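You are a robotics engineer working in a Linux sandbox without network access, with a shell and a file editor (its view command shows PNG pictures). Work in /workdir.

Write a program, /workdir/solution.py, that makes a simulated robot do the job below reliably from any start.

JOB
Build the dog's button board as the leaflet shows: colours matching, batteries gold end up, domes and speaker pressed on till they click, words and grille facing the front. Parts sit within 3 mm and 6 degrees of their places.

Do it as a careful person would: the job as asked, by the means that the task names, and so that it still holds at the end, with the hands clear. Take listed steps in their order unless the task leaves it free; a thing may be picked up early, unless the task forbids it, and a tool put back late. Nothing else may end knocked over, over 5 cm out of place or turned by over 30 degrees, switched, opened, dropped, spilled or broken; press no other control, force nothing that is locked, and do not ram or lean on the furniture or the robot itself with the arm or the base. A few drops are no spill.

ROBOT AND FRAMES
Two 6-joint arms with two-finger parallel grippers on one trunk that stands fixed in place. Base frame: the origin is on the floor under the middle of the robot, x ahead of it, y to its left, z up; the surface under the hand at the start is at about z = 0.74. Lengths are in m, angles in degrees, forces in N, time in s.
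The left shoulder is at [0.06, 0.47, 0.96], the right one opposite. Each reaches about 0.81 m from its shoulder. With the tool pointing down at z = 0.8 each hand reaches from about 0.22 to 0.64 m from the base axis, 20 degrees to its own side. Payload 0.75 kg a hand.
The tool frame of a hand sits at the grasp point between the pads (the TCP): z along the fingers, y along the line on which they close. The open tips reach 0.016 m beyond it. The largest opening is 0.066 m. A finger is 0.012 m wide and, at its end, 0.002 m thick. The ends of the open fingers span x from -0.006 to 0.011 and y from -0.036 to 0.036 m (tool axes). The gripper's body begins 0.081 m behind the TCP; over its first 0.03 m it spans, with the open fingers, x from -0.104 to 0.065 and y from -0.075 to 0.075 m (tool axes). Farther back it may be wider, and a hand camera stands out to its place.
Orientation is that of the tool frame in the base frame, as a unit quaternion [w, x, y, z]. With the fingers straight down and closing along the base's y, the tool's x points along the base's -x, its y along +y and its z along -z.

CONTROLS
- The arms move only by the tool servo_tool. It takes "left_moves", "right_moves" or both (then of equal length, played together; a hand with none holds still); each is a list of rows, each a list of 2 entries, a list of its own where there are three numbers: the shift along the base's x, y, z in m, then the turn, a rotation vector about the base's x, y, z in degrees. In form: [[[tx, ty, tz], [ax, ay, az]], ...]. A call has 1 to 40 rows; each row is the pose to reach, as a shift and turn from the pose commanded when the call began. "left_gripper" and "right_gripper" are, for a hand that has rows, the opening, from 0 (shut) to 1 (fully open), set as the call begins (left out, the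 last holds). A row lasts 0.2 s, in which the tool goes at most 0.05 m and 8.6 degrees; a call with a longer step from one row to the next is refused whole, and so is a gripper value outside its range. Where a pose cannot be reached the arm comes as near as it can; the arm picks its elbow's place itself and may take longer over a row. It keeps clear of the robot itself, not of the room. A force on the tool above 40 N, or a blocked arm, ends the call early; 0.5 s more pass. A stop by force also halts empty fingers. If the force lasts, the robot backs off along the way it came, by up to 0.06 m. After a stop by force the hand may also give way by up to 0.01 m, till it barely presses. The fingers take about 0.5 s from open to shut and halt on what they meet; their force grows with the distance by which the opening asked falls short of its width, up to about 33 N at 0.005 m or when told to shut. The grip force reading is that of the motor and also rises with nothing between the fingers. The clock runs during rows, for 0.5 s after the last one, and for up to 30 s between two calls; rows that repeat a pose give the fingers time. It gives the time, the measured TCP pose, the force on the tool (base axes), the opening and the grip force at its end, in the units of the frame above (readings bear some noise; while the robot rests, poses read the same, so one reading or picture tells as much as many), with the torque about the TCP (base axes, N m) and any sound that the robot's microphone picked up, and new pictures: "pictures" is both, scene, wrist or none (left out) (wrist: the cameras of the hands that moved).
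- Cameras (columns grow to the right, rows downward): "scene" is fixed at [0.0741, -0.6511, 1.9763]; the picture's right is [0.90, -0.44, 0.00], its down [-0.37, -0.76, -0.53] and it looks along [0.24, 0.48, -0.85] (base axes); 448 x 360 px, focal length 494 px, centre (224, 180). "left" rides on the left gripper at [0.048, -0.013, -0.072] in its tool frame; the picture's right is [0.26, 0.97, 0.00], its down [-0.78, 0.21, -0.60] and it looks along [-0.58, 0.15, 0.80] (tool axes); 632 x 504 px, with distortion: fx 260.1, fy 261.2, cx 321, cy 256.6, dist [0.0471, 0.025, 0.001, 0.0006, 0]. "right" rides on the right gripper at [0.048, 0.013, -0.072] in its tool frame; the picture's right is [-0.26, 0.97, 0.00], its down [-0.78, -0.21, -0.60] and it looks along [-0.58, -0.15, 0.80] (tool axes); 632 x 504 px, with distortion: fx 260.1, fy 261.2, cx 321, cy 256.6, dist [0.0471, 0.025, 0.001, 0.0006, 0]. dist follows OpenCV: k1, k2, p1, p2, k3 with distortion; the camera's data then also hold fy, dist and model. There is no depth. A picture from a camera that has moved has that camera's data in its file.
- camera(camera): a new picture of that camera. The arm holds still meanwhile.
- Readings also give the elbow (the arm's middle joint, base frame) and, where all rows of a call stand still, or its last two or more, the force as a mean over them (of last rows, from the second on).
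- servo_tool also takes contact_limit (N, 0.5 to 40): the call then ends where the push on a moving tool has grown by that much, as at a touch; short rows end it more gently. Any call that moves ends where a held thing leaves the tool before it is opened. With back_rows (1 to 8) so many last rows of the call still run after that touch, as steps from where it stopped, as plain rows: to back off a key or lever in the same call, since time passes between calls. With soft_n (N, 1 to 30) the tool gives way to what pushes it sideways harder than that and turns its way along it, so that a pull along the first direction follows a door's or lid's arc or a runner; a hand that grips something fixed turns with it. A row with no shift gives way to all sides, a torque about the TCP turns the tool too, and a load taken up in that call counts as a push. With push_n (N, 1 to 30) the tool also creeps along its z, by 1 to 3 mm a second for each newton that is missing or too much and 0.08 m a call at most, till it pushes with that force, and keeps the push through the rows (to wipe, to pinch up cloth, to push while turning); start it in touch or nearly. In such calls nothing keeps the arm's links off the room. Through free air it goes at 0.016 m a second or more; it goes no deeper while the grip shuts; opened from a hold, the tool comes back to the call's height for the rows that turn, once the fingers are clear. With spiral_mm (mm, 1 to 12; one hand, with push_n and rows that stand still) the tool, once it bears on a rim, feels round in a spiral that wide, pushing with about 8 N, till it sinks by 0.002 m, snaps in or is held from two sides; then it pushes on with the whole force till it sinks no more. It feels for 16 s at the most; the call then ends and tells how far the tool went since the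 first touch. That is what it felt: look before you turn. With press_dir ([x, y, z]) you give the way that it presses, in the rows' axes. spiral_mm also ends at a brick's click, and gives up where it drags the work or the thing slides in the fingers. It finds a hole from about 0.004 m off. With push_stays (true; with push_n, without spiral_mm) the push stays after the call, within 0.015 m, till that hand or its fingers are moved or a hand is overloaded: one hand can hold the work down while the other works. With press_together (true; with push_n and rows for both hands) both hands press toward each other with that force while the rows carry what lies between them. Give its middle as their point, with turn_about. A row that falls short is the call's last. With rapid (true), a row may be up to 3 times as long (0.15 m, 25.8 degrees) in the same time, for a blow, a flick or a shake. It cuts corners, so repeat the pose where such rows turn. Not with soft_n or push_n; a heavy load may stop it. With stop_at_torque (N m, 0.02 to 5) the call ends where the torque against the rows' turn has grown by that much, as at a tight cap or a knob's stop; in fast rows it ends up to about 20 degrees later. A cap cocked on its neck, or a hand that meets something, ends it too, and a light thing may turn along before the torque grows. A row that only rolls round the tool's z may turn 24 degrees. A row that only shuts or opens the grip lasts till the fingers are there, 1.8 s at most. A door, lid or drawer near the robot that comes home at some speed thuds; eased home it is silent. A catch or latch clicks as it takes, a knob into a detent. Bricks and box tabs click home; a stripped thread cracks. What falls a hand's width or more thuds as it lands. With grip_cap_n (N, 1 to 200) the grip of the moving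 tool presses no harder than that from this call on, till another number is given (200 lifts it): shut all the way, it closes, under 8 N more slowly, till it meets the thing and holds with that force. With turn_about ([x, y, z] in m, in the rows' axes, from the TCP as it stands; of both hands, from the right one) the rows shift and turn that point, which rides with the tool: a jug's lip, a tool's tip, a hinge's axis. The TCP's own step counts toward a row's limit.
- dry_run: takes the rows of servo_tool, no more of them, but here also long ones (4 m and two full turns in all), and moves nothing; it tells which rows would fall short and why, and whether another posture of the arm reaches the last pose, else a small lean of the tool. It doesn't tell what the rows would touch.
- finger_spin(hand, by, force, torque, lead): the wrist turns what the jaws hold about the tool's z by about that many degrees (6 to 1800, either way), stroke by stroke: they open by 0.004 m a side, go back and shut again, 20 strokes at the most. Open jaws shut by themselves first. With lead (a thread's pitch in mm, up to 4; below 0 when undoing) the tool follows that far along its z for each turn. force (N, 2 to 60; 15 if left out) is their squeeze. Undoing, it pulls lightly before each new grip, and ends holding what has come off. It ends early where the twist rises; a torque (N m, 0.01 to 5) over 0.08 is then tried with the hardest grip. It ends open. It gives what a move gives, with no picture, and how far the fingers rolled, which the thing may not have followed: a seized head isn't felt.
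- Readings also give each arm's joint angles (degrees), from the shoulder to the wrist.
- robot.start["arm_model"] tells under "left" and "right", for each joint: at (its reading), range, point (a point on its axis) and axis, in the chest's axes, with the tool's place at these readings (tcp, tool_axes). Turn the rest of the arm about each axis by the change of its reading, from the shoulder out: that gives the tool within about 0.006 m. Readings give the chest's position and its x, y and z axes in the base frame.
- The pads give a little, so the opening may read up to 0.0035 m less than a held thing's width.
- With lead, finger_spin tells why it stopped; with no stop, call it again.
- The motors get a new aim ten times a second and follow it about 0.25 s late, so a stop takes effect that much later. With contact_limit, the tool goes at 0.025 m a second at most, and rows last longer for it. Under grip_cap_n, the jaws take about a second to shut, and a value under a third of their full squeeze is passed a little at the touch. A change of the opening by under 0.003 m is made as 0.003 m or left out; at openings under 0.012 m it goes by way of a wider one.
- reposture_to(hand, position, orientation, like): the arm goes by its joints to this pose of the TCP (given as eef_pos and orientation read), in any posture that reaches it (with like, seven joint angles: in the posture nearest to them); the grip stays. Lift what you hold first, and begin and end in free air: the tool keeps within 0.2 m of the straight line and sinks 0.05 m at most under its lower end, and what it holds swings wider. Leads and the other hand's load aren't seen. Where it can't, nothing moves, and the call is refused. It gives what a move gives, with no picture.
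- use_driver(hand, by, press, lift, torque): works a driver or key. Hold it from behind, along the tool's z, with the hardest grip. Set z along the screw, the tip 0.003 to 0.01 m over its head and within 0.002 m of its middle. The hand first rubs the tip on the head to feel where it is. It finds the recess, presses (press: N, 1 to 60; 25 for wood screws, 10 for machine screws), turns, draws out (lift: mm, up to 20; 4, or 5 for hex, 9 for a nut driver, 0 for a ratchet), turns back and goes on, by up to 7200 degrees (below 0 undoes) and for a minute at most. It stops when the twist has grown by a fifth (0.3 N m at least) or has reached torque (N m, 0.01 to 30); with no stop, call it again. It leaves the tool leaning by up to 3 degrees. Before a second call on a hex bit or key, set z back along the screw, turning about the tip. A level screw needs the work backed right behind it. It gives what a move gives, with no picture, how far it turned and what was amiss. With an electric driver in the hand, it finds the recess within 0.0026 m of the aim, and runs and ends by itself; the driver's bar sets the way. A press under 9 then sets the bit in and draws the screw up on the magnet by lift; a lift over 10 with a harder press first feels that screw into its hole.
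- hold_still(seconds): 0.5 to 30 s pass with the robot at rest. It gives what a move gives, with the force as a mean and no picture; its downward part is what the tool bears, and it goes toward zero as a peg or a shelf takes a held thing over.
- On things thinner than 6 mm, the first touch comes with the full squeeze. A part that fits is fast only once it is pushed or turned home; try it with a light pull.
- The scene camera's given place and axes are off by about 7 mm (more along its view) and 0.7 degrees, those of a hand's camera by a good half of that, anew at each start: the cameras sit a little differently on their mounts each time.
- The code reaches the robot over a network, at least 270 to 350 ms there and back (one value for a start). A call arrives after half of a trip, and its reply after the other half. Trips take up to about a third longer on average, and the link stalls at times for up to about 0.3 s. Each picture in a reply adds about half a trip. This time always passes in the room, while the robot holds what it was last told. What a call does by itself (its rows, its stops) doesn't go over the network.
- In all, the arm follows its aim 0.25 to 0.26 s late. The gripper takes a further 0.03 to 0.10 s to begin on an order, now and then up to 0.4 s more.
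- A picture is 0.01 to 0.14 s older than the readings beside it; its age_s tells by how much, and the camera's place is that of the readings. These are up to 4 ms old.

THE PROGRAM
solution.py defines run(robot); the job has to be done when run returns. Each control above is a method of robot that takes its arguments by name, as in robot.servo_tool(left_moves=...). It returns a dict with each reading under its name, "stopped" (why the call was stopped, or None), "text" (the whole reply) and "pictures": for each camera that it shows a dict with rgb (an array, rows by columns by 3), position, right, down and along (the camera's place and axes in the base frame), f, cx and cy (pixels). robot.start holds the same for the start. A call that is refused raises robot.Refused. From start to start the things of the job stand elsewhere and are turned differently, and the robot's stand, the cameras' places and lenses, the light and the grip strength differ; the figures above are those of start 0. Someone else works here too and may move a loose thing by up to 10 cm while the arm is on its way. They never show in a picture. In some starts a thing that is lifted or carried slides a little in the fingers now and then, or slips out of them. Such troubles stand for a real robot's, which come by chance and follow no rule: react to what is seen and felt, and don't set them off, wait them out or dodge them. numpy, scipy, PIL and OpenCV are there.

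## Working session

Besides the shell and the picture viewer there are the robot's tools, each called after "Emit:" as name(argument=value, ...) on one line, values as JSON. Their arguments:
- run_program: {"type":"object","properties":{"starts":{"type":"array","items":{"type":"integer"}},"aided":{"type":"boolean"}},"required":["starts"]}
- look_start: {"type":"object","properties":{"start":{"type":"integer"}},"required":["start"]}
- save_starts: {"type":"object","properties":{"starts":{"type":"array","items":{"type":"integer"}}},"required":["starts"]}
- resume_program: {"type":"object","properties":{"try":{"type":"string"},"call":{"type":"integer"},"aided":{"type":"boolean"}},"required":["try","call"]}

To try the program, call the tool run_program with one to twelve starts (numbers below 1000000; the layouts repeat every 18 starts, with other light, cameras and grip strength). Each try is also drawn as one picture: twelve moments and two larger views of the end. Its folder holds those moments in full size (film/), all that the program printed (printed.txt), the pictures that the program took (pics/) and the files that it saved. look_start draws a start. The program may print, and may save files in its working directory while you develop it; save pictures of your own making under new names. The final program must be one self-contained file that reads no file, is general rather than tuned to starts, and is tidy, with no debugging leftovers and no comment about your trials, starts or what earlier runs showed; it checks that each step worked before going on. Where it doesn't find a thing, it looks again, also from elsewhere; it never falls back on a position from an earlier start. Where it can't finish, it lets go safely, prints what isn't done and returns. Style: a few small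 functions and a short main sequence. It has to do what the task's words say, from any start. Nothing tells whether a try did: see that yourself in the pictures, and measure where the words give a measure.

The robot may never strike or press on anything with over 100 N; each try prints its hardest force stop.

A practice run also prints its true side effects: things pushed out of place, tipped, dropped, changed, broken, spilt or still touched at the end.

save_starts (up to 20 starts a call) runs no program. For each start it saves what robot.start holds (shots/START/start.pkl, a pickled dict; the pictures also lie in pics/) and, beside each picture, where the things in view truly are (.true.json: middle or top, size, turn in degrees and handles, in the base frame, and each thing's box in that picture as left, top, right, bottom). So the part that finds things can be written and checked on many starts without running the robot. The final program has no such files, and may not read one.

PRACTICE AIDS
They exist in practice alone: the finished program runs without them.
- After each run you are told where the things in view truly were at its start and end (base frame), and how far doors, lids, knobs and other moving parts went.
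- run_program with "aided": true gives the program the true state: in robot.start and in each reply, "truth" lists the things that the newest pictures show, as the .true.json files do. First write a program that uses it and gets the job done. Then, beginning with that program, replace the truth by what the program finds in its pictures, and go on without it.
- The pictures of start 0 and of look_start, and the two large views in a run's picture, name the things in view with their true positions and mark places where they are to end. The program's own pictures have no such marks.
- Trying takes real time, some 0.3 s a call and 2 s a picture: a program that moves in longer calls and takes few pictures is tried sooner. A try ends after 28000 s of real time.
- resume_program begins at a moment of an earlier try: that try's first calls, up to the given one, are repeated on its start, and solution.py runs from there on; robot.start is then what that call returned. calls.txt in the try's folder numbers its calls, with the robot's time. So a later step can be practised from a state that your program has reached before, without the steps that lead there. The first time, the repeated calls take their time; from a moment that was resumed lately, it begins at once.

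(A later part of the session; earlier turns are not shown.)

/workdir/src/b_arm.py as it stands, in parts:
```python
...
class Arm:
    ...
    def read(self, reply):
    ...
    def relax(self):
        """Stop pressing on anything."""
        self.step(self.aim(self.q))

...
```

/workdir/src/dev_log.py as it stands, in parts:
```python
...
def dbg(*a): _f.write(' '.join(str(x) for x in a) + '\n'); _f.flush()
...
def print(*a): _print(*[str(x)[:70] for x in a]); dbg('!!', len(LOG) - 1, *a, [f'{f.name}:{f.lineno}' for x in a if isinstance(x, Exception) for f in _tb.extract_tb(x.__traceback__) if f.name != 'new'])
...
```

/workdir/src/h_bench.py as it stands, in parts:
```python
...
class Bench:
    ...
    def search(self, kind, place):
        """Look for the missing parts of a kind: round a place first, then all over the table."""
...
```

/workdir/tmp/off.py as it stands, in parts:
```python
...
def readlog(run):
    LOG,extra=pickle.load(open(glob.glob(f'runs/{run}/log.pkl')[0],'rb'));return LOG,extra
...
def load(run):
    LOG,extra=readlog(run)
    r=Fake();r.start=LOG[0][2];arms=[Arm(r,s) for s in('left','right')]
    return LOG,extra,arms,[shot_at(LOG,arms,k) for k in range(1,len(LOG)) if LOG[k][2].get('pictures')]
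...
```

```bash
cd /workdir && python3 - <<'EOF'
import pickle,numpy as np
np.set_printoptions(precision=1,suppress=True,linewidth=200)
LOG,extra=pickle.load(open('runs/022_start4/log.pkl','rb'))
for k in range(139,149):
    n,kw,o=LOG[k];print(k,n,{a:b for a,b in kw.items() if 'moves' not in a and a!='like'},[ (np.array(r[0])*1000).round(1).tolist() for r in kw.get('left_moves',[])][-3:],o['left_joint angles']);print('    ',o['text'][:520].replace('\n',' | '))
import collections
C=collections.Counter()
import glob,re
for f in sorted(glob.glob('runs/0[12][0-9]*/log.pkl'))[-12:]:
    LOG,extra=pickle.load(open(f,'rb'))
    for k,(n,kw,o) in enumerate(LOG[1:],1):
        t=o['text'].split('\n')[0]
        C[re.sub(r'-?\d+\.?\d*','N',t)[:260]]+=1
for t,c in C.most_common(30): print(c,t)
EOF
```

```text
139 reposture_to {'hand': 'left', 'position': [np.float64(0.5020569560934105), np.float64(0.009955895952584925), np.float64(0.7869310228687109)], 'orientation': [np.float64(0.2579948514465537), np.float64(0.39321844757884467), np.float64(0.8749261573389949), np.float64(-0.11542152448644251)]} [] [45.7, 51.2, 0.0, 69.0, 3.0, 27.3, -5.0]
     clock: 284.2 | left_eef_pos: [0.5022, 0.01, 0.7828] | left_orientation: [0.257, 0.393, 0.875, -0.115] | left_force: [-1.0, 0.2, 6.9] | left_moment: [-0.14, -0.21, 0.02] | left_opening: 0.0528 | left_gripper_force: 33.1 | left_joint angles: [45.7, 51.2, 0.0, 69.0, 3.0, 27.3, -5.0] | left_elbow: [0.2491, 0.2759, 1.1019] | right_eef_pos: [0.3248, -0.4725, 1.0332] | right_orientation: [-0.008, 0.007, 1.0, 0.011] | right_force: [0.6, 0.0, -0.2] | right_moment: [0.03, 0.01, 0.0] | right_opening: 0.0659 | right_gripper_force: 0.1 | right_joint angles:
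140 reposture_to {'hand': 'left', 'position': [np.float64(0.501953165208951), np.float64(0.010159234452670533), np.float64(0.7872227200558163)], 'orientation': [np.float64(0.2582158972991118), np.float64(0.3935631852869911), np.float64(0.8746928749476462), np.float64(-0.11552031892525837)]} [] [45.7, 51.2, 0.0, 69.0, 3.0, 27.4, -5.0]
     clock: 285.3 | left_eef_pos: [0.5022, 0.0101, 0.7829] | left_orientation: [0.256, 0.393, 0.876, -0.114] | left_force: [1.0, -1.0, 4.7] | left_moment: [-0.15, -0.2, 0.04] | left_opening: 0.0528 | left_gripper_force: 32.9 | left_joint angles: [45.7, 51.2, 0.0, 69.0, 3.0, 27.4, -5.0] | left_elbow: [0.2491, 0.2759, 1.1019] | right_eef_pos: [0.3248, -0.4725, 1.0333] | right_orientation: [-0.008, 0.007, 1.0, 0.011] | right_force: [0.9, 0.8, -0.4] | right_moment: [-0.01, -0.01, 0.02] | right_opening: 0.0659 | right_gripper_force: 0.1 | right_joint ang
141 servo_tool {'left_gripper': 1.0} [[2.1, -2.1, 8.0], [2.1, -2.1, 8.0], [2.1, -2.1, 8.0]] [45.2, 51.1, 0.0, 69.0, 3.0, 27.3, -5.3]
     clock: 286.7 | left_eef_pos: [0.5062, 0.0134, 0.7833] | left_orientation: [0.258, 0.392, 0.876, -0.113] | left_force: [6.7, -3.3, 3.9] | left_mean force: [6.98, -3.81, 4.24] | left_moment: [0.12, 0.13, -0.03] | left_opening: 0.0654 | left_gripper_force: 0.0 | left_joint angles: [45.2, 51.1, 0.0, 69.0, 3.0, 27.3, -5.3] | left_elbow: [0.2509, 0.2781, 1.1021] | right_eef_pos: [0.3247, -0.4725, 1.0333] | right_orientation: [-0.008, 0.007, 1.0, 0.011] | right_force: [0.4, 0.0, -0.2] | right_mean force: [0.48, 0.08, 0.16] | right_moment: [0.01, 0.0
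142 servo_tool {} [[6.3, 1.1, 44.1], [6.8, 0.5, 54.8], [6.4, 0.8, 63.7]] [45.3, 50.3, 0.0, 68.9, 2.5, 32.7, -5.2]
     clock: 288.5 | left_eef_pos: [0.4969, 0.0225, 0.7837] | left_orientation: [0.224, 0.4, 0.883, -0.099] | left_force: [6.8, -7.3, -14.6] | left_moment: [0.02, -0.24, 0.0] | left_opening: 0.0659 | left_gripper_force: 0.3 | left_joint angles: [45.3, 50.3, 0.0, 68.9, 2.5, 32.7, -5.2] | left_elbow: [0.249, 0.2788, 1.1059] | right_eef_pos: [0.3247, -0.4725, 1.0333] | right_orientation: [-0.008, 0.007, 1.0, 0.011] | right_force: [0.2, 0.1, -0.7] | right_moment: [0.03, 0.02, 0.01] | right_opening: 0.0659 | right_gripper_force: 0.1 | right_joint angles: 
143 servo_tool {'left_gripper': 1.0} [[-1.2, 1.2, -7.8], [-1.2, 1.2, -7.8]] [45.3, 50.3, 0.0, 68.8, 2.4, 32.7, -5.2]
     clock: 289.7 | left_eef_pos: [0.4969, 0.0224, 0.7842] | left_orientation: [0.224, 0.401, 0.883, -0.098] | left_force: [5.4, -7.4, -14.1] | left_moment: [0.04, -0.37, -0.02] | left_opening: 0.0659 | left_gripper_force: 0.3 | left_joint angles: [45.3, 50.3, 0.0, 68.8, 2.4, 32.7, -5.2] | left_elbow: [0.249, 0.2788, 1.1059] | right_eef_pos: [0.3247, -0.4725, 1.0333] | right_orientation: [-0.008, 0.007, 1.0, 0.011] | right_force: [0.7, -0.4, 0.7] | right_moment: [0.0, 0.01, 0.01] | right_opening: 0.0659 | right_gripper_force: 0.1 | right_joint angle
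144 servo_tool {'pictures': 'wrist'} [[-0.5, 0.5, -3.1], [-0.5, 0.5, -3.1], [-0.5, 0.5, -3.1]] [45.3, 50.2, 0.0, 68.8, 2.4, 32.7, -5.2]
     clock: 291.3 | left_eef_pos: [0.4971, 0.0222, 0.7851] | left_orientation: [0.225, 0.4, 0.883, -0.098] | left_force: [10.5, -11.6, -12.5] | left_mean force: [10.98, -11.87, -12.81] | left_moment: [0.23, -0.09, -0.02] | left_opening: 0.0659 | left_gripper_force: 0.1 | left_joint angles: [45.3, 50.2, 0.0, 68.8, 2.4, 32.7, -5.2] | left_elbow: [0.249, 0.2788, 1.1059] | right_eef_pos: [0.3247, -0.4725, 1.0334] | right_orientation: [-0.008, 0.007, 1.0, 0.011] | right_force: [0.6, 0.3, 0.2] | right_mean force: [0.83, 0.1, -0.09] | right_moment: [-0.0
145 servo_tool {'left_gripper': 1.0} [[1.9, 75.6, 98.5], [0.2, 86.2, 123.9], [0.2, 86.2, 123.9]] [44.9, 49.6, 0.0, 66.6, -1.8, 46.4, 7.8]
     clock: 293.3 | left_eef_pos: [0.4854, 0.0527, 0.7858] | left_orientation: [0.142, 0.322, 0.934, -0.056] | left_force: [4.1, -4.6, -0.7] | left_moment: [0.16, 0.1, 0.04] | left_opening: 0.0658 | left_gripper_force: 0.1 | left_joint angles: [44.9, 49.6, 0.0, 66.6, -1.8, 46.4, 7.8] | left_elbow: [0.2491, 0.2821, 1.1089] | right_eef_pos: [0.3247, -0.4725, 1.0334] | right_orientation: [-0.008, 0.007, 1.0, 0.011] | right_force: [1.5, -0.5, 0.3] | right_moment: [-0.01, -0.01, 0.03] | right_opening: 0.0659 | right_gripper_force: 0.0 | right_joint angle
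146 servo_tool {'left_gripper': 1.0} [[-31.2, 356.0, -15.2], [-34.1, 390.5, -15.7], [-34.1, 390.5, -15.7]] [5.3, 25.6, 0.0, 116.6, -1.7, 31.8, 17.6]
     clock: 296.9 | left_eef_pos: [0.4467, 0.4371, 0.7689] | left_orientation: [0.054, -0.094, 0.994, -0.002] | left_force: [8.2, -1.1, -4.0] | left_moment: [0.03, 0.16, 0.02] | left_opening: 0.0658 | left_gripper_force: 0.1 | left_joint angles: [5.3, 25.6, 0.0, 116.6, -1.7, 31.8, 17.6] | left_elbow: [0.243, 0.4529, 1.2051] | right_eef_pos: [0.3247, -0.4725, 1.0334] | right_orientation: [-0.008, 0.007, 1.0, 0.011] | right_force: [1.0, 0.4, -0.8] | right_moment: [-0.04, 0.01, 0.0] | right_opening: 0.0659 | right_gripper_force: 0.1 | right_joint angle
147 servo_tool {'pictures': 'wrist'} [[-0.5, -0.3, -3.6], [-0.5, -0.3, -3.6], [-0.5, -0.3, -3.6]] [5.3, 25.6, 0.0, 116.7, -1.7, 31.2, 17.5]
     clock: 298.6 | left_eef_pos: [0.448, 0.4373, 0.7689] | left_orientation: [0.057, -0.094, 0.994, -0.002] | left_force: [6.2, -1.6, -1.6] | left_mean force: [5.61, -0.86, -2.43] | left_moment: [0.02, 0.16, 0.03] | left_opening: 0.0658 | left_gripper_force: 0.1 | left_joint angles: [5.3, 25.6, 0.0, 116.7, -1.7, 31.2, 17.5] | left_elbow: [0.243, 0.4529, 1.2051] | right_eef_pos: [0.3247, -0.4725, 1.0335] | right_orientation: [-0.008, 0.007, 1.0, 0.011] | right_force: [0.9, -0.2, 0.1] | right_mean force: [0.61, -0.18, -0.02] | right_moment: [0.03, 
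148 reposture_to {'hand': 'left', 'position': [np.float64(0.4517752090890738), np.float64(0.4372005315424698), np.float64(0.7778620966313068)], 'orientation': [np.float64(0.06819658706767134), np.float64(-0.09436983435333246), np.float64(0.9931893958116211), np.float64(-0.0042876478159015585)]} [] [5.3, 25.6, 0.0, 116.8, -1.7, 31.4, 17.6]
     clock: 299.8 | left_eef_pos: [0.4471, 0.4374, 0.7688] | left_orientation: [0.055, -0.094, 0.994, -0.003] | left_force: [1.5, -0.5, -1.4] | left_moment: [-0.01, -0.13, 0.0] | left_opening: 0.0658 | left_gripper_force: 0.1 | left_joint angles: [5.3, 25.6, 0.0, 116.8, -1.7, 31.4, 17.6] | left_elbow: [0.242, 0.453, 1.205] | right_eef_pos: [0.3247, -0.4725, 1.0335] | right_orientation: [-0.008, 0.007, 1.0, 0.011] | right_force: [0.3, -0.4, 0.0] | right_moment: [0.02, -0.01, 0.0] | right_opening: 0.0659 | right_gripper_force: 0.1 | right_joint angles
9898 clock: N
```

```bash
cd /workdir && sed -n '/^## 833/,$p' runs/022_start12/dbg.txt | grep -v "descend\|push\|word" | cut -c1-200 | head -90; cat tmp/lp.py tmp/ov.py tmp/t5.py
```

```text
## 833 white speaker out left (349,-59) az-114 t30 J3 62 -> (594,155) az-90 t30 J3 48 FINAL 3.5 lean 0.0 cpu 64
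    fit 836 white speaker [79.] [-1.2 -1.4  0.   0.   0.  -0. ]
    fit 848 white speaker [96.] [-0.7  0.4 -0.2  0.5  0.1  0.1]
    fit 850 white speaker [90.] [ 0.9  0.5 -0.2  0.1 -0.1  0.2]
    fit 850 board [100.] [0.5 0.6 0.5 0.  0.  0.4]
    RIM 861 white speaker {'grope': False} [0.5 0.7 6.5] [-0.1 -0.3  0.3]
    fit 863 white speaker [92.] [-0.2  0.4  0.1  0.7  0.2 -0.2]
    fit 863 board [] [0. 0. 0. 0. 0. 0.]
    RIM 872 white speaker {'grope': False} [1.2 1.3 6.8] [-0.3 -0.5  0.4]
    fit 874 white speaker [92.] [-0.1  0.1 -0.2  0.8 -0.1  0. ]
    fit 874 board [] [0. 0. 0. 0. 0. 0.]
    FEEL 883 {'spiral_mm': 5} went [-7.1  7.4 -1.4] [-1.6 -0.4  0.2] Fz [11.7, 7.3] F [-9.6 -8.7 11.7] 
    PUT 890 white speaker {'grope': True} [-6.8  7.4  4.5] [-1.2 -1.4  0.2]
    fit 897 board [96. 88.] [-1.1 -0.1  0.5  0.   0.  -0.3]
    fit 897 white speaker [47. 58.] [-0.1  2.   1.7  0.3 -1.1  0.8]
    measure 897 white speaker True [-0.1  2.   1.7  0.3 -1.1  0.8] high 
   => fitted False high
## 897 white speaker high left (592,173) az-89 t30 J3 55 -> (593,171) az-90 t30 J3 52 FINAL 3.6 lean 0.0 cpu 65
    fit 919 board [98. 81.] [0.6 0.1 0.1 0.  0.  0.1]
    fit 919 white speaker [58. 71.] [-4.   1.9  8.3  4.9 -2.7 -0.7]
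    measure 919 white speaker True [-4.   1.9  8.3  4.9 -2.7 -0.7] out 
    fit 927 board [100.  93.  95.  99.] [ 0.   0.   0.2  0.   0.  -0.1]
    fit 927 white speaker [34. 36. 36. 53.] [ 0.1 -0.8 -2.7 -3.4  0.4 -2. ]
    measure 927 white speaker True [ 0.1 -0.8 -2.7 -3.4  0.4 -2. ] high 
   => fitted False high
## 927 white speaker high left (595,158) az-92 t33 J3 47 -> (594,156) az-90 t30 J3 48 FINAL 3.7 lean 0.0 cpu 66
    fit 947 board [99.] [-0.9 -0.2  1.4  0.   0.   0.1]
    fit 947 white speaker [63. 68.] [-2.6  2.1  7.8  5.4 -2.5  0.2]
    measure 947 white speaker True [-2.6  2.1  7.8  5.4 -2.5  0.2] out 
    fit 955 board [100.  96.  96.  95.] [ 0.8  0.3  0.3  0.   0.  -0. ]
    fit 955 white speaker [30. 41. 38. 55.] [-0.8  0.1 -3.2 -3.1  1.5 -0.9]
    measure 955 white speaker True [-0.8  0.1 -3.2 -3.1  1.5 -0.9] high 
   => fitted False high
## 955 white speaker high left (594,159) az-91 t33 J3 47 -> (593,156) az-90 t30 J3 48 FINAL 3.8 lean 0.0 cpu 67
    fit 974 board [98.] [-0.6 -0.2  1.6  0.   0.   0. ]
    fit 974 white speaker [63. 71.] [-4.   2.2  8.8  4.7 -1.6 -0.2]
    measure 974 white speaker True [-4.   2.2  8.8  4.7 -1.6 -0.2] out 
    fit 982 board [100.  93.  96.  97.] [0.6 0.2 0.3 0.  0.  0. ]
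    fit 982 white speaker [47. 60. 55. 28.] [ 1.5  0.6 -3.7  3.3 -1.  -1. ]
    measure 982 white speaker True [ 1.5  0.6 -3.7  3.3 -1.  -1. ] high 
   => fitted False high
## 982 white speaker high left (595,170) az-91 t27 J3 49 -> (593,172) az-90 t30 J3 51 FINAL 3.5 lean 0.0 cpu 67
    fit 1001 board [100.] [-0.6 -0.2  1.6  0.   0.   0. ]
    fit 1001 white speaker [54. 38.] [-3.7  0.5  8.3  4.1 -3.1 -0.9]
    measure 1001 white speaker True [-3.7  0.5  8.3  4.1 -3.1 -0.9] out 
    fit 1009 board [100.  95.  95.  98.] [ 0.6  0.2  0.2  0.   0.  -0. ]
    fit 1009 white speaker [44. 57. 58. 26.] [ 2.1 -0.2 -3.9  4.1 -2.3 -0.8]
    measure 1009 white speaker True [ 2.1 -0.2 -3.9  4.1 -2.3 -0.8] out 
   => fitted False out
## 1009 white speaker out left (594,168) az-91 t26 J3 51 -> (593,171) az-90 t30 J3 51 FINAL 3.6 lean 0.0 cpu 68
    fit 1011 white speaker [32.] [-1.2  5.   0.   0.  -0.   1. ]
!! 1011 the white speaker is not where it was ['fit_all:1509', 'advance:1460', 'transfer:1393', 'pick:1270']
  update 1022 4 [6, 6, 6, 1] [] cpu 70
    grille 1024 True [ 1.  -0.   0.1] [-0.1 -0.1  1. ]
## 1024 white speaker out left (589,172) az90 t-24 J3 58 -> (593,161) az90 t-30 J3 49 FINAL 3.6 lean 0.0 cpu 70
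    fit 1026 white speaker [88.] [ 4.2  2.1  0.   0.   0.  -0.6]
    fit 1038 white speaker [100.] [ 1.3 -0.4 -0.8  0.2  0.  -0. ]
    fit 1040 white speaker [100.] [-0.4 -0.2 -0.3 -0.   0.  -0. ]
    fit 1040 board [87.] [-0.4  0.  -0.3  0.   0.   0.1]
      heard 1052 snap
    PUT 1053 white speaker {'grope': False} [ 0.8  0.6 -1. ] [-0.1 -0.9 -0.1]
    fit 1060 board [86. 95.] [-0.   0.3  0.5  0.   0.   0. ]
    fit 1060 white speaker [93. 95.] [-0.8 -0.1 -1.   0.   1.1 -0.1]
    measure 1060 white speaker True [-0.8 -0.1 -1.   0.   1.1 -0.1] None 
   => fitted True None
  review 1060 speaker
    fit 1065 board [96. 88.] [-0.1 -0.2  0.9  0.   0.  -0. ]
    fit 1065 white speaker [95.] [ 0.1 -0.1 -1.1  0.2  0.4  0.3]
    measure 1065 white speaker True [ 0.1 -0.1 -1.1  0.2  0.4  0.3] None 
  review 1065 dome
    fit 1071 board [99. 86.] [-0.1 -0.3  0.9  0.   0.   0. ]
    fit 1071 yellow dome [100. 100.] [-0.3  0.1  0.9 -0.1  0.2  0. ]
    measure 1071 yellow dome True [-0.3  0.1  0.9 -0.1  0.2  0. ] None true [536. 141. 778.] [-90.0] board [519. 140. 749.] [-90.0]
    fit 1071 board [99. 92.] [ 0.1 -0.1  0.8  0.   0.   0. ]
    fit 1071 green dome [100.] [-0.3  0.1  1.6 -1.9  1.   0. ]
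    measure 1071 green dome True [-0.3  0.1  1.6 -1.9  1.   0. ] None 
    fit 1071 board [99. 88.] [-0.1  0.2  1.1  0.   0.  -0. ]
    fit 1071 red dome [100.  96.] [ 0.  -0.4  0.6  0.4 -0.5 -0. ]
    measure 1071 red dome True [ 0.  -0.4  0.6  0.3 -0.5  1.5] None true [536. 219. 778.] [-88.0] board [519. 140. 749.] [-90.0]
    fit 1071 board [97. 91.] [-0.1 -0.2  0.9  0.   0.   0.1]
    fit 1071 orange dome [100.  97.] [ 0.5  0.2  1.2 -1.8 -0.1  0. ]
    measure 1071 orange dome True [ 0.5  0.2  1.2 -1.8 -0.1  0. ] None 
    fit 1071 board [100.  89.] [ 0.1  0.1  1.1  0.   0.  -0.1]
    fit 1071 blue dome [94. 86.] [ 0.2  0.   0.5  0.5  1.  -0. ]
    measure 1071 blue dome True [ 0.2  0.   0.5  0.5  1.  -0. ] None true [537.  63. 778.] [-90.0] board [519. 140. 749.] [-90.0]
    fit 1071 board [99. 96.] [ 0.2  0.2  0.7  0.   0.  -0.1]
    fit 1071 purple dome [100.  97.] [ 0.3 -1.1  0.4  0.3  0.  -0. ]
    measure 1071 purple dome True [ 0.3 -1.1  0.4  0.3  0.  -0. ] None 
# lp.py run scale cols [crop x0,y0,x1,y1] idx...
import pickle,glob,sys,cv2,numpy as np
LOG,_=pickle.load(open(glob.glob(f'runs/{sys.argv[1]}/log.pkl')[0],'rb'))
f=float(sys.argv[2]);cols=int(sys.argv[3]);a=sys.argv[4:];box=(0,0,632,504)
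if ',' in a[0]: box=list(map(int,a.pop(0).split(',')))
ims=[]
for k in map(int,a):
    for p in LOG[k][2]['pictures'].values():
        rgb=p['rgb'] if p['rgb'].ndim==3 else cv2.imdecode(p['rgb'],1)
        im=cv2.resize(rgb[box[1]:box[3],box[0]:box[2],::-1],None,fx=f,fy=f,interpolation=cv2.INTER_CUBIC if f>1 else cv2.INTER_AREA);cv2.putText(im,str(k),(3,16),0,.6,(0,255,255),2);ims.append(im)
h,w=ims[0].shape[:2];o=np.zeros(((len(ims)+cols-1)//cols*h,cols*w,3),np.uint8)
for k,i in enumerate(ims): o[k//cols*h:k//cols*h+h,k%cols*w:k%cols*w+w]=i
cv2.imwrite('tmp/a.png',o)
# ov.py run k[:thing-filter] ... : overlay of the state's things on pictures (refit thing nearest to image centre)
exec(open('tmp/off.py').read())
def overlay(s,things,f=1):
    im=cv2.resize(show(s),None,fx=f,fy=f,interpolation=cv2.INTER_CUBIC)
    for t in things:
        for p,n,c in t.traces(s,t.pose):
            if len(p):
                px,fo=s.edges(p,n,c,3)[2:];v=s.sees(p)
                dots(im,s.project(p)[v],(0,255,0),f);dots(im,px[v&fo],(255,0,255),f)
    cv2.putText(im,str(s.k),(3,16),0,.6,(0,255,255),2)
    return im
exec(open('tmp/off.py').read())
for run in sys.argv[1:]:
    LOG,extra=readlog(run)
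    for st in extra['states'][:40:3]:
        _,b=bench_at(run,st['k'])
        for kind in COUNTS:
            L=b.loose(kind)
            if L:
                t0=time.time();ms=[plan(b,t) for t in L];m=ms[0];h=plan(b,L[0],holding=m)
                print(st['k'],kind,[(round(m.cost,1),m.final) for m in ms],round(h.cost,1),h.final,[b.board.fault(t) for t in L][:2],round(time.time()-t0,1));break
```

```bash
cd /workdir && python3 - <<'EOF'
import pickle,numpy as np,collections,glob,re
LOG,extra=pickle.load(open('runs/022_start4/log.pkl','rb'))
for k in (141,142,145,146):
    n,kw,o=LOG[k];print(k,list(o.keys())[-9:],o['stopped'],'|',o['text'].split('chest axes')[-1][50:700].replace('\n',' | '));print([[(np.array(r[0])*1000).round(0).tolist(),np.round(r[1]).tolist()] for r in kw['left_moves']][:8])
C=collections.Counter()
for f in sorted(glob.glob('runs/0[12][0-9]*/log.pkl'))[-14:]:
    LOG,extra=pickle.load(open(f,'rb'))
    for k,(n,kw,o) in enumerate(LOG[1:],1):
        for t in o['text'].split('\n'):
            if not re.match(r'(left_|right_|clock|chest|truth)',t): C[re.sub(r'-?\d+\.?\d*','N',t)[:200]]+=1
for t,c in C.most_common(30): print(c,t)
EOF
python3 tmp/lp.py 022_start4 0.7 3 127 144 147
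```

```text
141 ['right_opening', 'right_gripper_force', 'right_joint angles', 'right_elbow', "left joints allow a turn about the tool's z of", 'chest position', 'chest axes', 'truth', 'pictures'] None | 0]]
[[[2.0, -2.0, 8.0], [-1.0, -1.0, 0.0]], [[2.0, -2.0, 8.0], [-1.0, -1.0, 0.0]], [[2.0, -2.0, 8.0], [-1.0, -1.0, 0.0]]]
142 ['right_opening', 'right_gripper_force', 'right_joint angles', 'right_elbow', "left joints allow a turn about the tool's z of", 'chest position', 'chest axes', 'truth', 'pictures'] None | 0.0, 1.0]]
[[[6.0, 1.0, 25.0], [-1.0, -1.0, 0.0]], [[6.0, 1.0, 34.0], [-1.0, -1.0, 0.0]], [[6.0, 1.0, 44.0], [-1.0, -1.0, 0.0]], [[7.0, 1.0, 55.0], [-1.0, -1.0, 0.0]], [[6.0, 1.0, 64.0], [-1.0, -1.0, 0.0]]]
145 ['right_joint angles', 'right_elbow', "left joints allow a turn about the tool's z of", 'chest position', 'chest axes', 'stops so far', 'stopped in row 5 (left hand)', 'truth', 'pictures'] stopped in row 5 (left hand): the arm was blocked (hand on something outside); the commanded pose is now the measured one | 0]] | stops so far: 1 | stopped in row 5 (left hand): the arm was blocked (hand on something outside); the commanded pose is now the measured one
[[[-7.0, 7.0, -3.0], [3.0, 2.0, -0.0]], [[-2.0, 23.0, 14.0], [4.0, 4.0, 5.0]], [[1.0, 38.0, 31.0], [5.0, 6.0, 10.0]], [[3.0, 52.0, 48.0], [5.0, 9.0, 15.0]], [[3.0, 64.0, 73.0], [6.0, 11.0, 20.0]], [[2.0, 76.0, 99.0], [6.0, 13.0, 25.0]], [[0.0, 86.0, 124.0], [6.0, 16.0, 30.0]], [[0.0, 86.0, 124.0], [6.0, 16.0, 30.0]]]
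146 ['right_gripper_force', 'right_joint angles', 'right_elbow', "left joints allow a turn about the tool's z of", 'chest position', 'chest axes', 'stops so far', 'truth', 'pictures'] None | 0]] | stops so far: 1
[[[-5.0, 16.0, -1.0], [3.0, 5.0, 5.0]], [[-11.0, 32.0, -1.0], [6.0, 9.0, 10.0]], [[-14.0, 70.0, -6.0], [6.0, 10.0, 15.0]], [[-16.0, 107.0, -8.0], [6.0, 10.0, 19.0]], [[-18.0, 144.0, -10.0], [5.0, 10.0, 23.0]], [[-20.0, 182.0, -11.0], [5.0, 10.0, 27.0]], [[-22.0, 220.0, -12.0], [4.0, 11.0, 31.0]], [[-24.0, 253.0, -13.0], [4.0, 11.0, 34.0]]]
3786 left joints allow a turn about the tool's z of: [N, N]
1616 right joints allow a turn about the tool's z of: [N, N]
802 stops so far: N
780 stops so far: N, the hardest at N N
53 heard: snap
29 the left tool went since the first touch: [N, N, N]
18 stopped in row N (left hand): it sank and bears again, or is held from two sides; the commanded pose is now the measured one
7 stopped in row N (left hand): the force on the tool passed its limit at N N (the readings are from after the stop); the commanded pose is now the measured one
5 the right tool went since the first touch: [N, N, N]
4 stopped in row N (right hand): it sank and bears again, or is held from two sides; the commanded pose is now the measured one
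2 stopped in row N (right hand): the force on the tool passed its limit at N N (the readings are from after the stop); the commanded pose is now the measured one
1 right hand out of reach, approached as far as the arm can: row N (row N: the arm can't take that pose from this posture; short by N m and N degrees)
1 stopped in row N (left hand): the held thing left the tool; the commanded pose is now the measured one
1 stopped in row N (left hand): the arm was blocked (hand on something outside); the commanded pose is now the measured one
```

View /workdir/tmp/a.png

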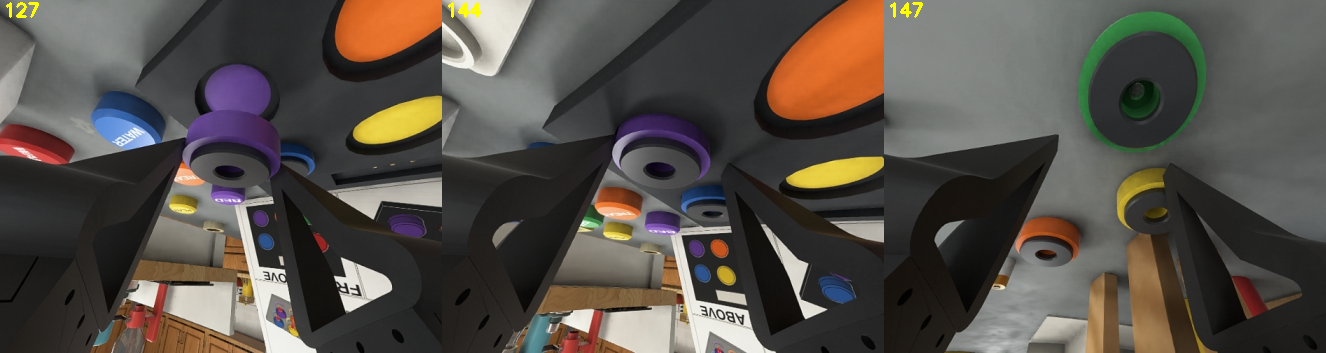

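```bash
cd /workdir && cat > tmp/t9.py <<'EOF'
exec(open('tmp/ov.py').read())
import re
for f in sorted(glob.glob('runs/0[12][0-9]*/dbg.txt'))[-12:]:
    L=open(f).read().split('\n');i=[k for k,l in enumerate(L) if l.startswith('##') and 'speaker' in l and 'FINAL' in l]
    if i and '022' not in f:
        print(f)
        for l in L[i[0]:]:
            if 'review' in l: break
            if re.search('##|creep|descend|push|PUT|RIM|FEEL|measure|heard',l): print(l[:12]+l[12:][-170:] if 'creep' in l else l[:180])
LOG,extra=readlog('022_start12')
for k in range(830,1070):
    o=LOG[k][2]
    if o.get('pictures'):
        T=[(t['name'],t['centre'],[v for kk,v in t.items() if 'turn' in kk or 'yaw' in kk]) for t in o.get('truth') or [] if 'speaker' in t['name']]
        if T: print(k,T)
EOF
python3 tmp/t9.py; python3 tmp/lp.py 022_start12 1.0 3 120,0,520,330 850 863 874 895 1040 1058
```

```text
runs/018_start10/dbg.txt
## 742 white speaker left (338,-152) az-91 t40 J3 51 -> (594,64) az-91 t40 J3 44 FINAL 8.3 lean 10.0 cpu 132
    creep 750 [-2.2  0.7 -1.4] [-0.6 -0.3 -0.2] [-0.6 -0.5 -0.2] [-0.2 -0.6  0.1] rot [ 0.7  0.1 -0. ] Fz 3.1 open 41.8
    creep 761 [-2.5  0.3 -2.6] [-0.9 -0.4 -1. ] [1.5 0.  1.7] [-0.3  0.2 -1.2] [ 0.1 -0.2  1. ] [0.9 0.5 2. ] rot [ 0.1 -0.3 -0.1] Fz 1.9 open 27.2
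    push 762 6 went [ 0.   1.  -2.4] [-0.1  0.2  0.2] z 793.7 Fz 8.0 dt 2.8 
    creep 765 [0.4 0.6 0.6] [-0.1  0.6  0.8] rot [-0.1 -0.   0.2] Fz -1.4 open 27.2
    creep 777 [-1.4  0.4  0.9] [-0.4  0.1 -0. ] [0.3 0.1 1. ] [1.7 0.2 2.8] rot [-0.1 -0.2  0. ] Fz 2.1 open 0.0
    push 778 18 went [ 0.2  0.4 -0.7] [-2.3 -2.6  0.1] z 814.4 Fz 17.2 dt 2.8 
      heard 780 snap
    push 780 24 went [-1.5 -0.1 -1.3] [-3.1 -3.7  0.2] z 813.1 Fz 22.4 dt 2.9 
runs/018_start7/dbg.txt
## 930 white speaker left (350,-27) az-107 t30 J3 76 -> (600,171) az-90 t30 J3 48 FINAL 3.6 lean 0.0 cpu 129
    creep 938 [-0.4 -0.3  0.8] [-0.4 -0.5 -0.2] [-0.6 -0.  -0.6] [-1.1  0.5 -0.8] rot [ 0.2  0.1 -0.2] Fz 1.8 open 41.6
    creep 949 [-2.7  0.1 -3.3] [ 0.5 -0.9 -0.5] [-1.6 -0.2 -4.3] [0.7 1.3 3.9] [0.3 0.2 0.8] [-0.5  0.3  2.7] rot [0.4 0.5 0. ] Fz 4.6 open 27.1
    push 950 6 went [ 1.5  0.  -0. ] [-0.  -0.2 -0. ] z 795.7 Fz 6.9 dt 2.9 
    push 954 15 went [-1.1  0.5 -0.1] [-1.4 -1.1  0.3] z 789.3 Fz 17.1 dt 2.9 
    push 956 21 went [-1.3  0.4 -0.4] [-2.3 -2.2  0.3] z 788.9 Fz 20.7 dt 2.9 
    push 958 27 went [-1.4 -0.2 -0.5] [-3.1 -3.1  0.7] z 788.4 Fz 25.5 dt 2.9 
    creep 971 [0.1 0.  1.8] [-1.6 -0.3 -2.1] [-0.7 -0.  -0.3] [0.8 0.4 1.5] rot [-0.  -0.   0.2] Fz 1.9 open 0.0
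    push 972 18 went [ 0.3  0.3 -0.2] [-1.8 -2.8 -0.1] z 814.6 Fz 17.7 dt 2.9 
      heard 974 snap
    push 974 24 went [-0.9 -0.  -1. ] [-2.2 -3.9 -0.2] z 813.6 Fz 24.0 dt 2.9 
runs/020_start0/dbg.txt
## 870 white speaker out right (487,-286) az-150 t-50 J3 129 -> (581,-41) az89 t40 J3 47 FINAL 8.2 lean 10.0 cpu 112
    creep 878 True [-1.   0.   0.7] [-1.2 -0.2 -1. ] [-1.2  0.6 -0.1] [-1.   0.2 -0.1] [-1.3 -0.  -1.3] rot [-0.   0.7 -0. ] Fz 3.9 open 42.1
    creep 888 False [ -3.8  -0.3 -12.4] [ -3.6  -0.3 -11.6] [-1.3 -0.4 -1.1] [ 2.6 -1.   5.7] rot [-0.3  0.2  0.1] Fz -3.1 open 27.0
    push 889 [6] went [ -9.1  -0.6 -19.6] [-1.9  1.1  0.5] Fz [1.4, 6.8] F [-1.6  0.1  1.4] 
    RIM 890 white speaker {'grope': False} [-3.1 -5.7  7.1] [-2.2  1.4  0.5]
    creep 90  -0.2 -2.6] [ 0.7 -1.1  2. ] [-0.2 -0.   0.2] [-0.2 -0.1  0.3] [ 0.1 -0.2  0.5] [ 0.4 -0.   0.2] [ 0.8 -1.1  1.3] [ 1.1 -0.4  4.8] rot [ 0.5  0.1 -0.1] Fz 12.1 open 27.4
    push 902 [6] went [-0.3  0.4  0.5] [-0.1 -0.4  0. ] Fz [10.0, 7.7] F [17.7 -2.3 10. ] 
    RIM 903 white speaker {'grope': False} [0.8 0.  6.2] [ 0.4 -0.3 -0.1]
    creep 909 False [-3.   0.5 -9.4] [-2.4  0.8 -7.5] [-1.3 -0.1  0.1] [ 2.3 -0.4  6.1] rot [-0.1 -0.1  0.1] Fz 0.6 open 27.0
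    FEEL 910 {'spiral_mm': 5} went [ -1.2  -1.1 -24.4] [ 1.5 -1.6 -0.5] Fz [13.2, 0.9] F [ 4.3 -2.9 13.2] 
    creep 913 True [ 0.7 -1.9  0.6] [ 0.6 -2.2  1.2] rot [ 0.   0.3 -0.3] Fz -2.2 open 27.0
    PUT 913 white speaker {'grope': True} [0.9 1.4 2.9] [ 1.4 -1.4 -0.7]
    measure 920 white speaker [-0.3  0.4  0.6  0.6 -0.4 -0.7] high 
## 920 white speaker high left (584,-37) az88 t-179 J3 nan -> (585,-38) az89 t-180 J3 nan FINAL inf lean 0.0 cpu 114
    creep 926 False [-2.8 -1.2 -0.6] [-1.8 -0.3  0.4] [-0.8  0.2 -0.6] [0.1 0.3 2. ] [2.5 0.5 7.7] rot [ 0.3 -0.3 -0. ] Fz 6.8 open 0.0
      heard 929 snap
    push 929 [8, 14, 20, 25, 30, 34] went [-2.9  0.4 -1.1] [-0.1  0.3 -0.1] Fz [12.0, 14.2, 21.8, 3.3] F [20.8 -0.3 21.8] 
    measure 935 white speaker [ 1.5 -0.3 -1.1  0.9 -1.1  0.9] None 
runs/020_start2/dbg.txt
## 895 white speaker out left (418,-83) az-49 t30 J3 56 -> (565,88) az-91 t30 J3 45 FINAL 3.5 lean 0.0 cpu 90
    creep 904 True [-0.9 -0.1  1.9] [ 0.2 -0.3  3.7] [ 0.6 -0.1  1.3] [-0.8  0.3 -1.8] [-1.2  0.3 -1.3] rot [0.2 0.1 0.1] Fz 3.1 open 41.7
    creep 913] [-1.3 -0.  -2.3] [-1.9  0.1 -2.4] [-0.9 -0.2  2.2] [2.4 0.6 3.1] [-1.3 -0.3 -4.6] [-0.8  0.4 -1.1] [2.  0.5 3.3] [ 0.7 -0.8  2.7] rot [-0.   0.  -0.1] Fz 1.6 open 27.1
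      heard 921 snap
    push 921 [9, 14, 19, 23, 27] went [-1.4  0.3 -4.4] [ 0.8 -0.4  0.1] Fz [8.9, 15.2, 14.8, 5.8] F [ 2.3 -3.3 14.8] 
    PUT 922 white speaker {'grope': False} [-0.7 -0.4 -0.7] [ 0.7 -0.3 -0. ]
    measure 929 white speaker [ 0.3 -0.2 -0.8  0.4 -0.5  0.8] None 
```

View /workdir/tmp/a.png

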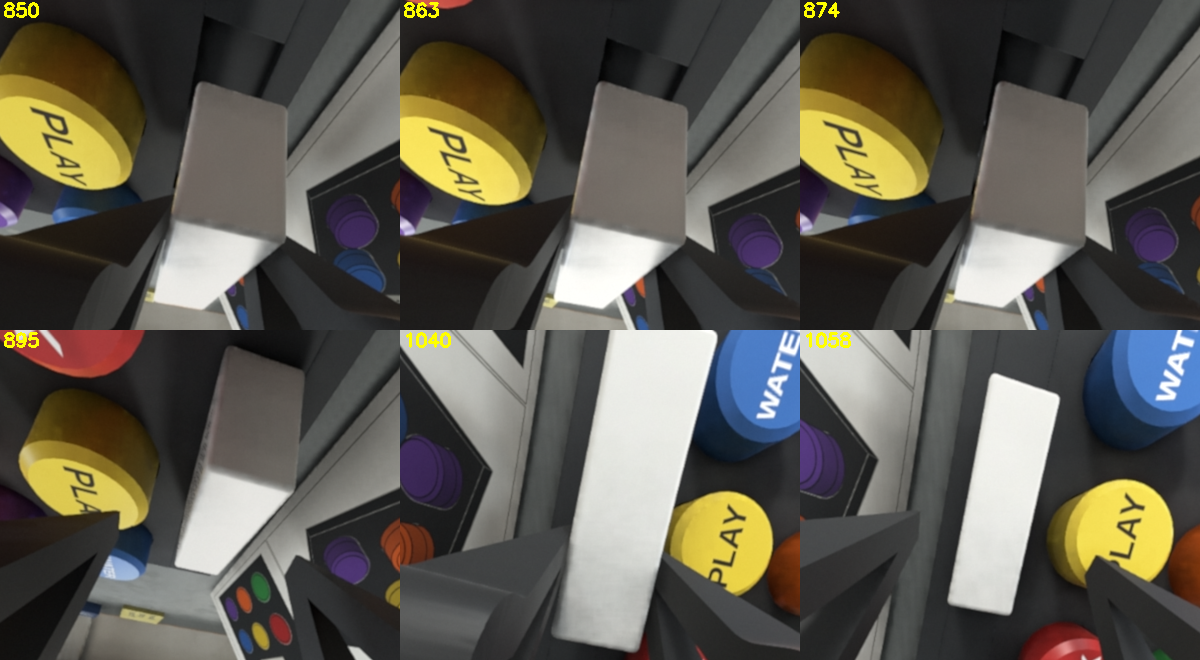

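```bash
cd /workdir
cat > tmp/t10.py <<'EOF'
exec(open('tmp/off.py').read())
import json,re
# board places of all layouts
for d in sorted(glob.glob('shots/*'),key=lambda d:int(d.split('/')[1]))[:18]:
    T={}
    for f in glob.glob(d+'/pics/*.true.json'):
        j=json.load(open(f));j=j if isinstance(j,list) else j.get('things',j)
        for t in j: T[t['name']]=t
    t=T['button board'];print(d,t['centre'],[v for k,v in t.items() if 'turn' in k or 'yaw' in k],end=' | ')
print()
S={}
for f in sorted(glob.glob('runs/02[0-9]*/dbg.txt')):
    L=open(f).read().split('\n')
    for a,b in zip(L,L[1:]):
        pass
    last=None
    for l in L:
        m=re.match(r'\s+fit \d+ (\w+) (\w+) \[([^\]]*)\]',l)
        if m: last=[float(x) for x in m[3].split()]
        m=re.match(r'\s+measure \d+ (\w+) (\w+)',l)
        if m and last: S.setdefault(m[2],[]).append((max(last),round(np.mean(last))))
for k,v in S.items(): print(k,len(v),sorted(v)[:14])
EOF
python3 tmp/t10.py
```

```text
shots/0 [0.52, -0.01, 0.749] [-90.0] | shots/1 [0.499, 0.133, 0.749] [-90.0] | shots/2 [0.501, 0.083, 0.749] [-91.0] | shots/3 [0.405, 0.094, 0.749] [-89.0] | shots/4 [0.57, 0.09, 0.749] [-90.0] | shots/5 [0.42, 0.14, 0.749] [-90.0] | shots/6 [0.52, 0.14, 0.749] [-90.0] | shots/7 [0.52, 0.14, 0.749] [-90.0] | shots/8 [0.511, 0.136, 0.749] [-89.0] | shots/9 [0.57, 0.09, 0.749] [-90.0] | shots/10 [0.521, 0.031, 0.749] [-91.0] | shots/11 [0.466, -0.005, 0.749] [-89.0] | shots/12 [0.52, 0.14, 0.749] [-90.0] | shots/13 [0.52, 0.04, 0.749] [-90.0] | shots/14 [0.459, 0.088, 0.749] [-89.0] | shots/15 [0.468, 0.102, 0.749] [-93.0] | shots/16 [0.52, 0.047, 0.749] [-92.0] | shots/17 [0.42, 0.04, 0.749] [-90.0] | 
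base 48 [(77.0, 77), (79.0, 78), (81.0, 71), (86.0, 86), (90.0, 78), (91.0, 84), (91.0, 88), (91.0, 90), (92.0, 84), (92.0, 90), (92.0, 91), (92.0, 92), (93.0, 88), (93.0, 91)]
battery 78 [(74.0, 72), (75.0, 75), (75.0, 75), (76.0, 72), (76.0, 74), (76.0, 75), (77.0, 72), (77.0, 75), (77.0, 75), (77.0, 76), (79.0, 72), (79.0, 72), (79.0, 74), (80.0, 69)]
dome 66 [(85.0, 78), (88.0, 83), (91.0, 90), (91.0, 90), (94.0, 90), (94.0, 92), (95.0, 93), (95.0, 93), (95.0, 94), (96.0, 93), (97.0, 92), (97.0, 94), (97.0, 96), (97.0, 97)]
speaker 16 [(53.0, 40), (54.0, 46), (55.0, 41), (58.0, 46), (58.0, 52), (60.0, 48), (68.0, 66), (71.0, 64), (71.0, 67), (78.0, 69), (89.0, 80), (89.0, 86), (95.0, 94), (95.0, 95)]
```

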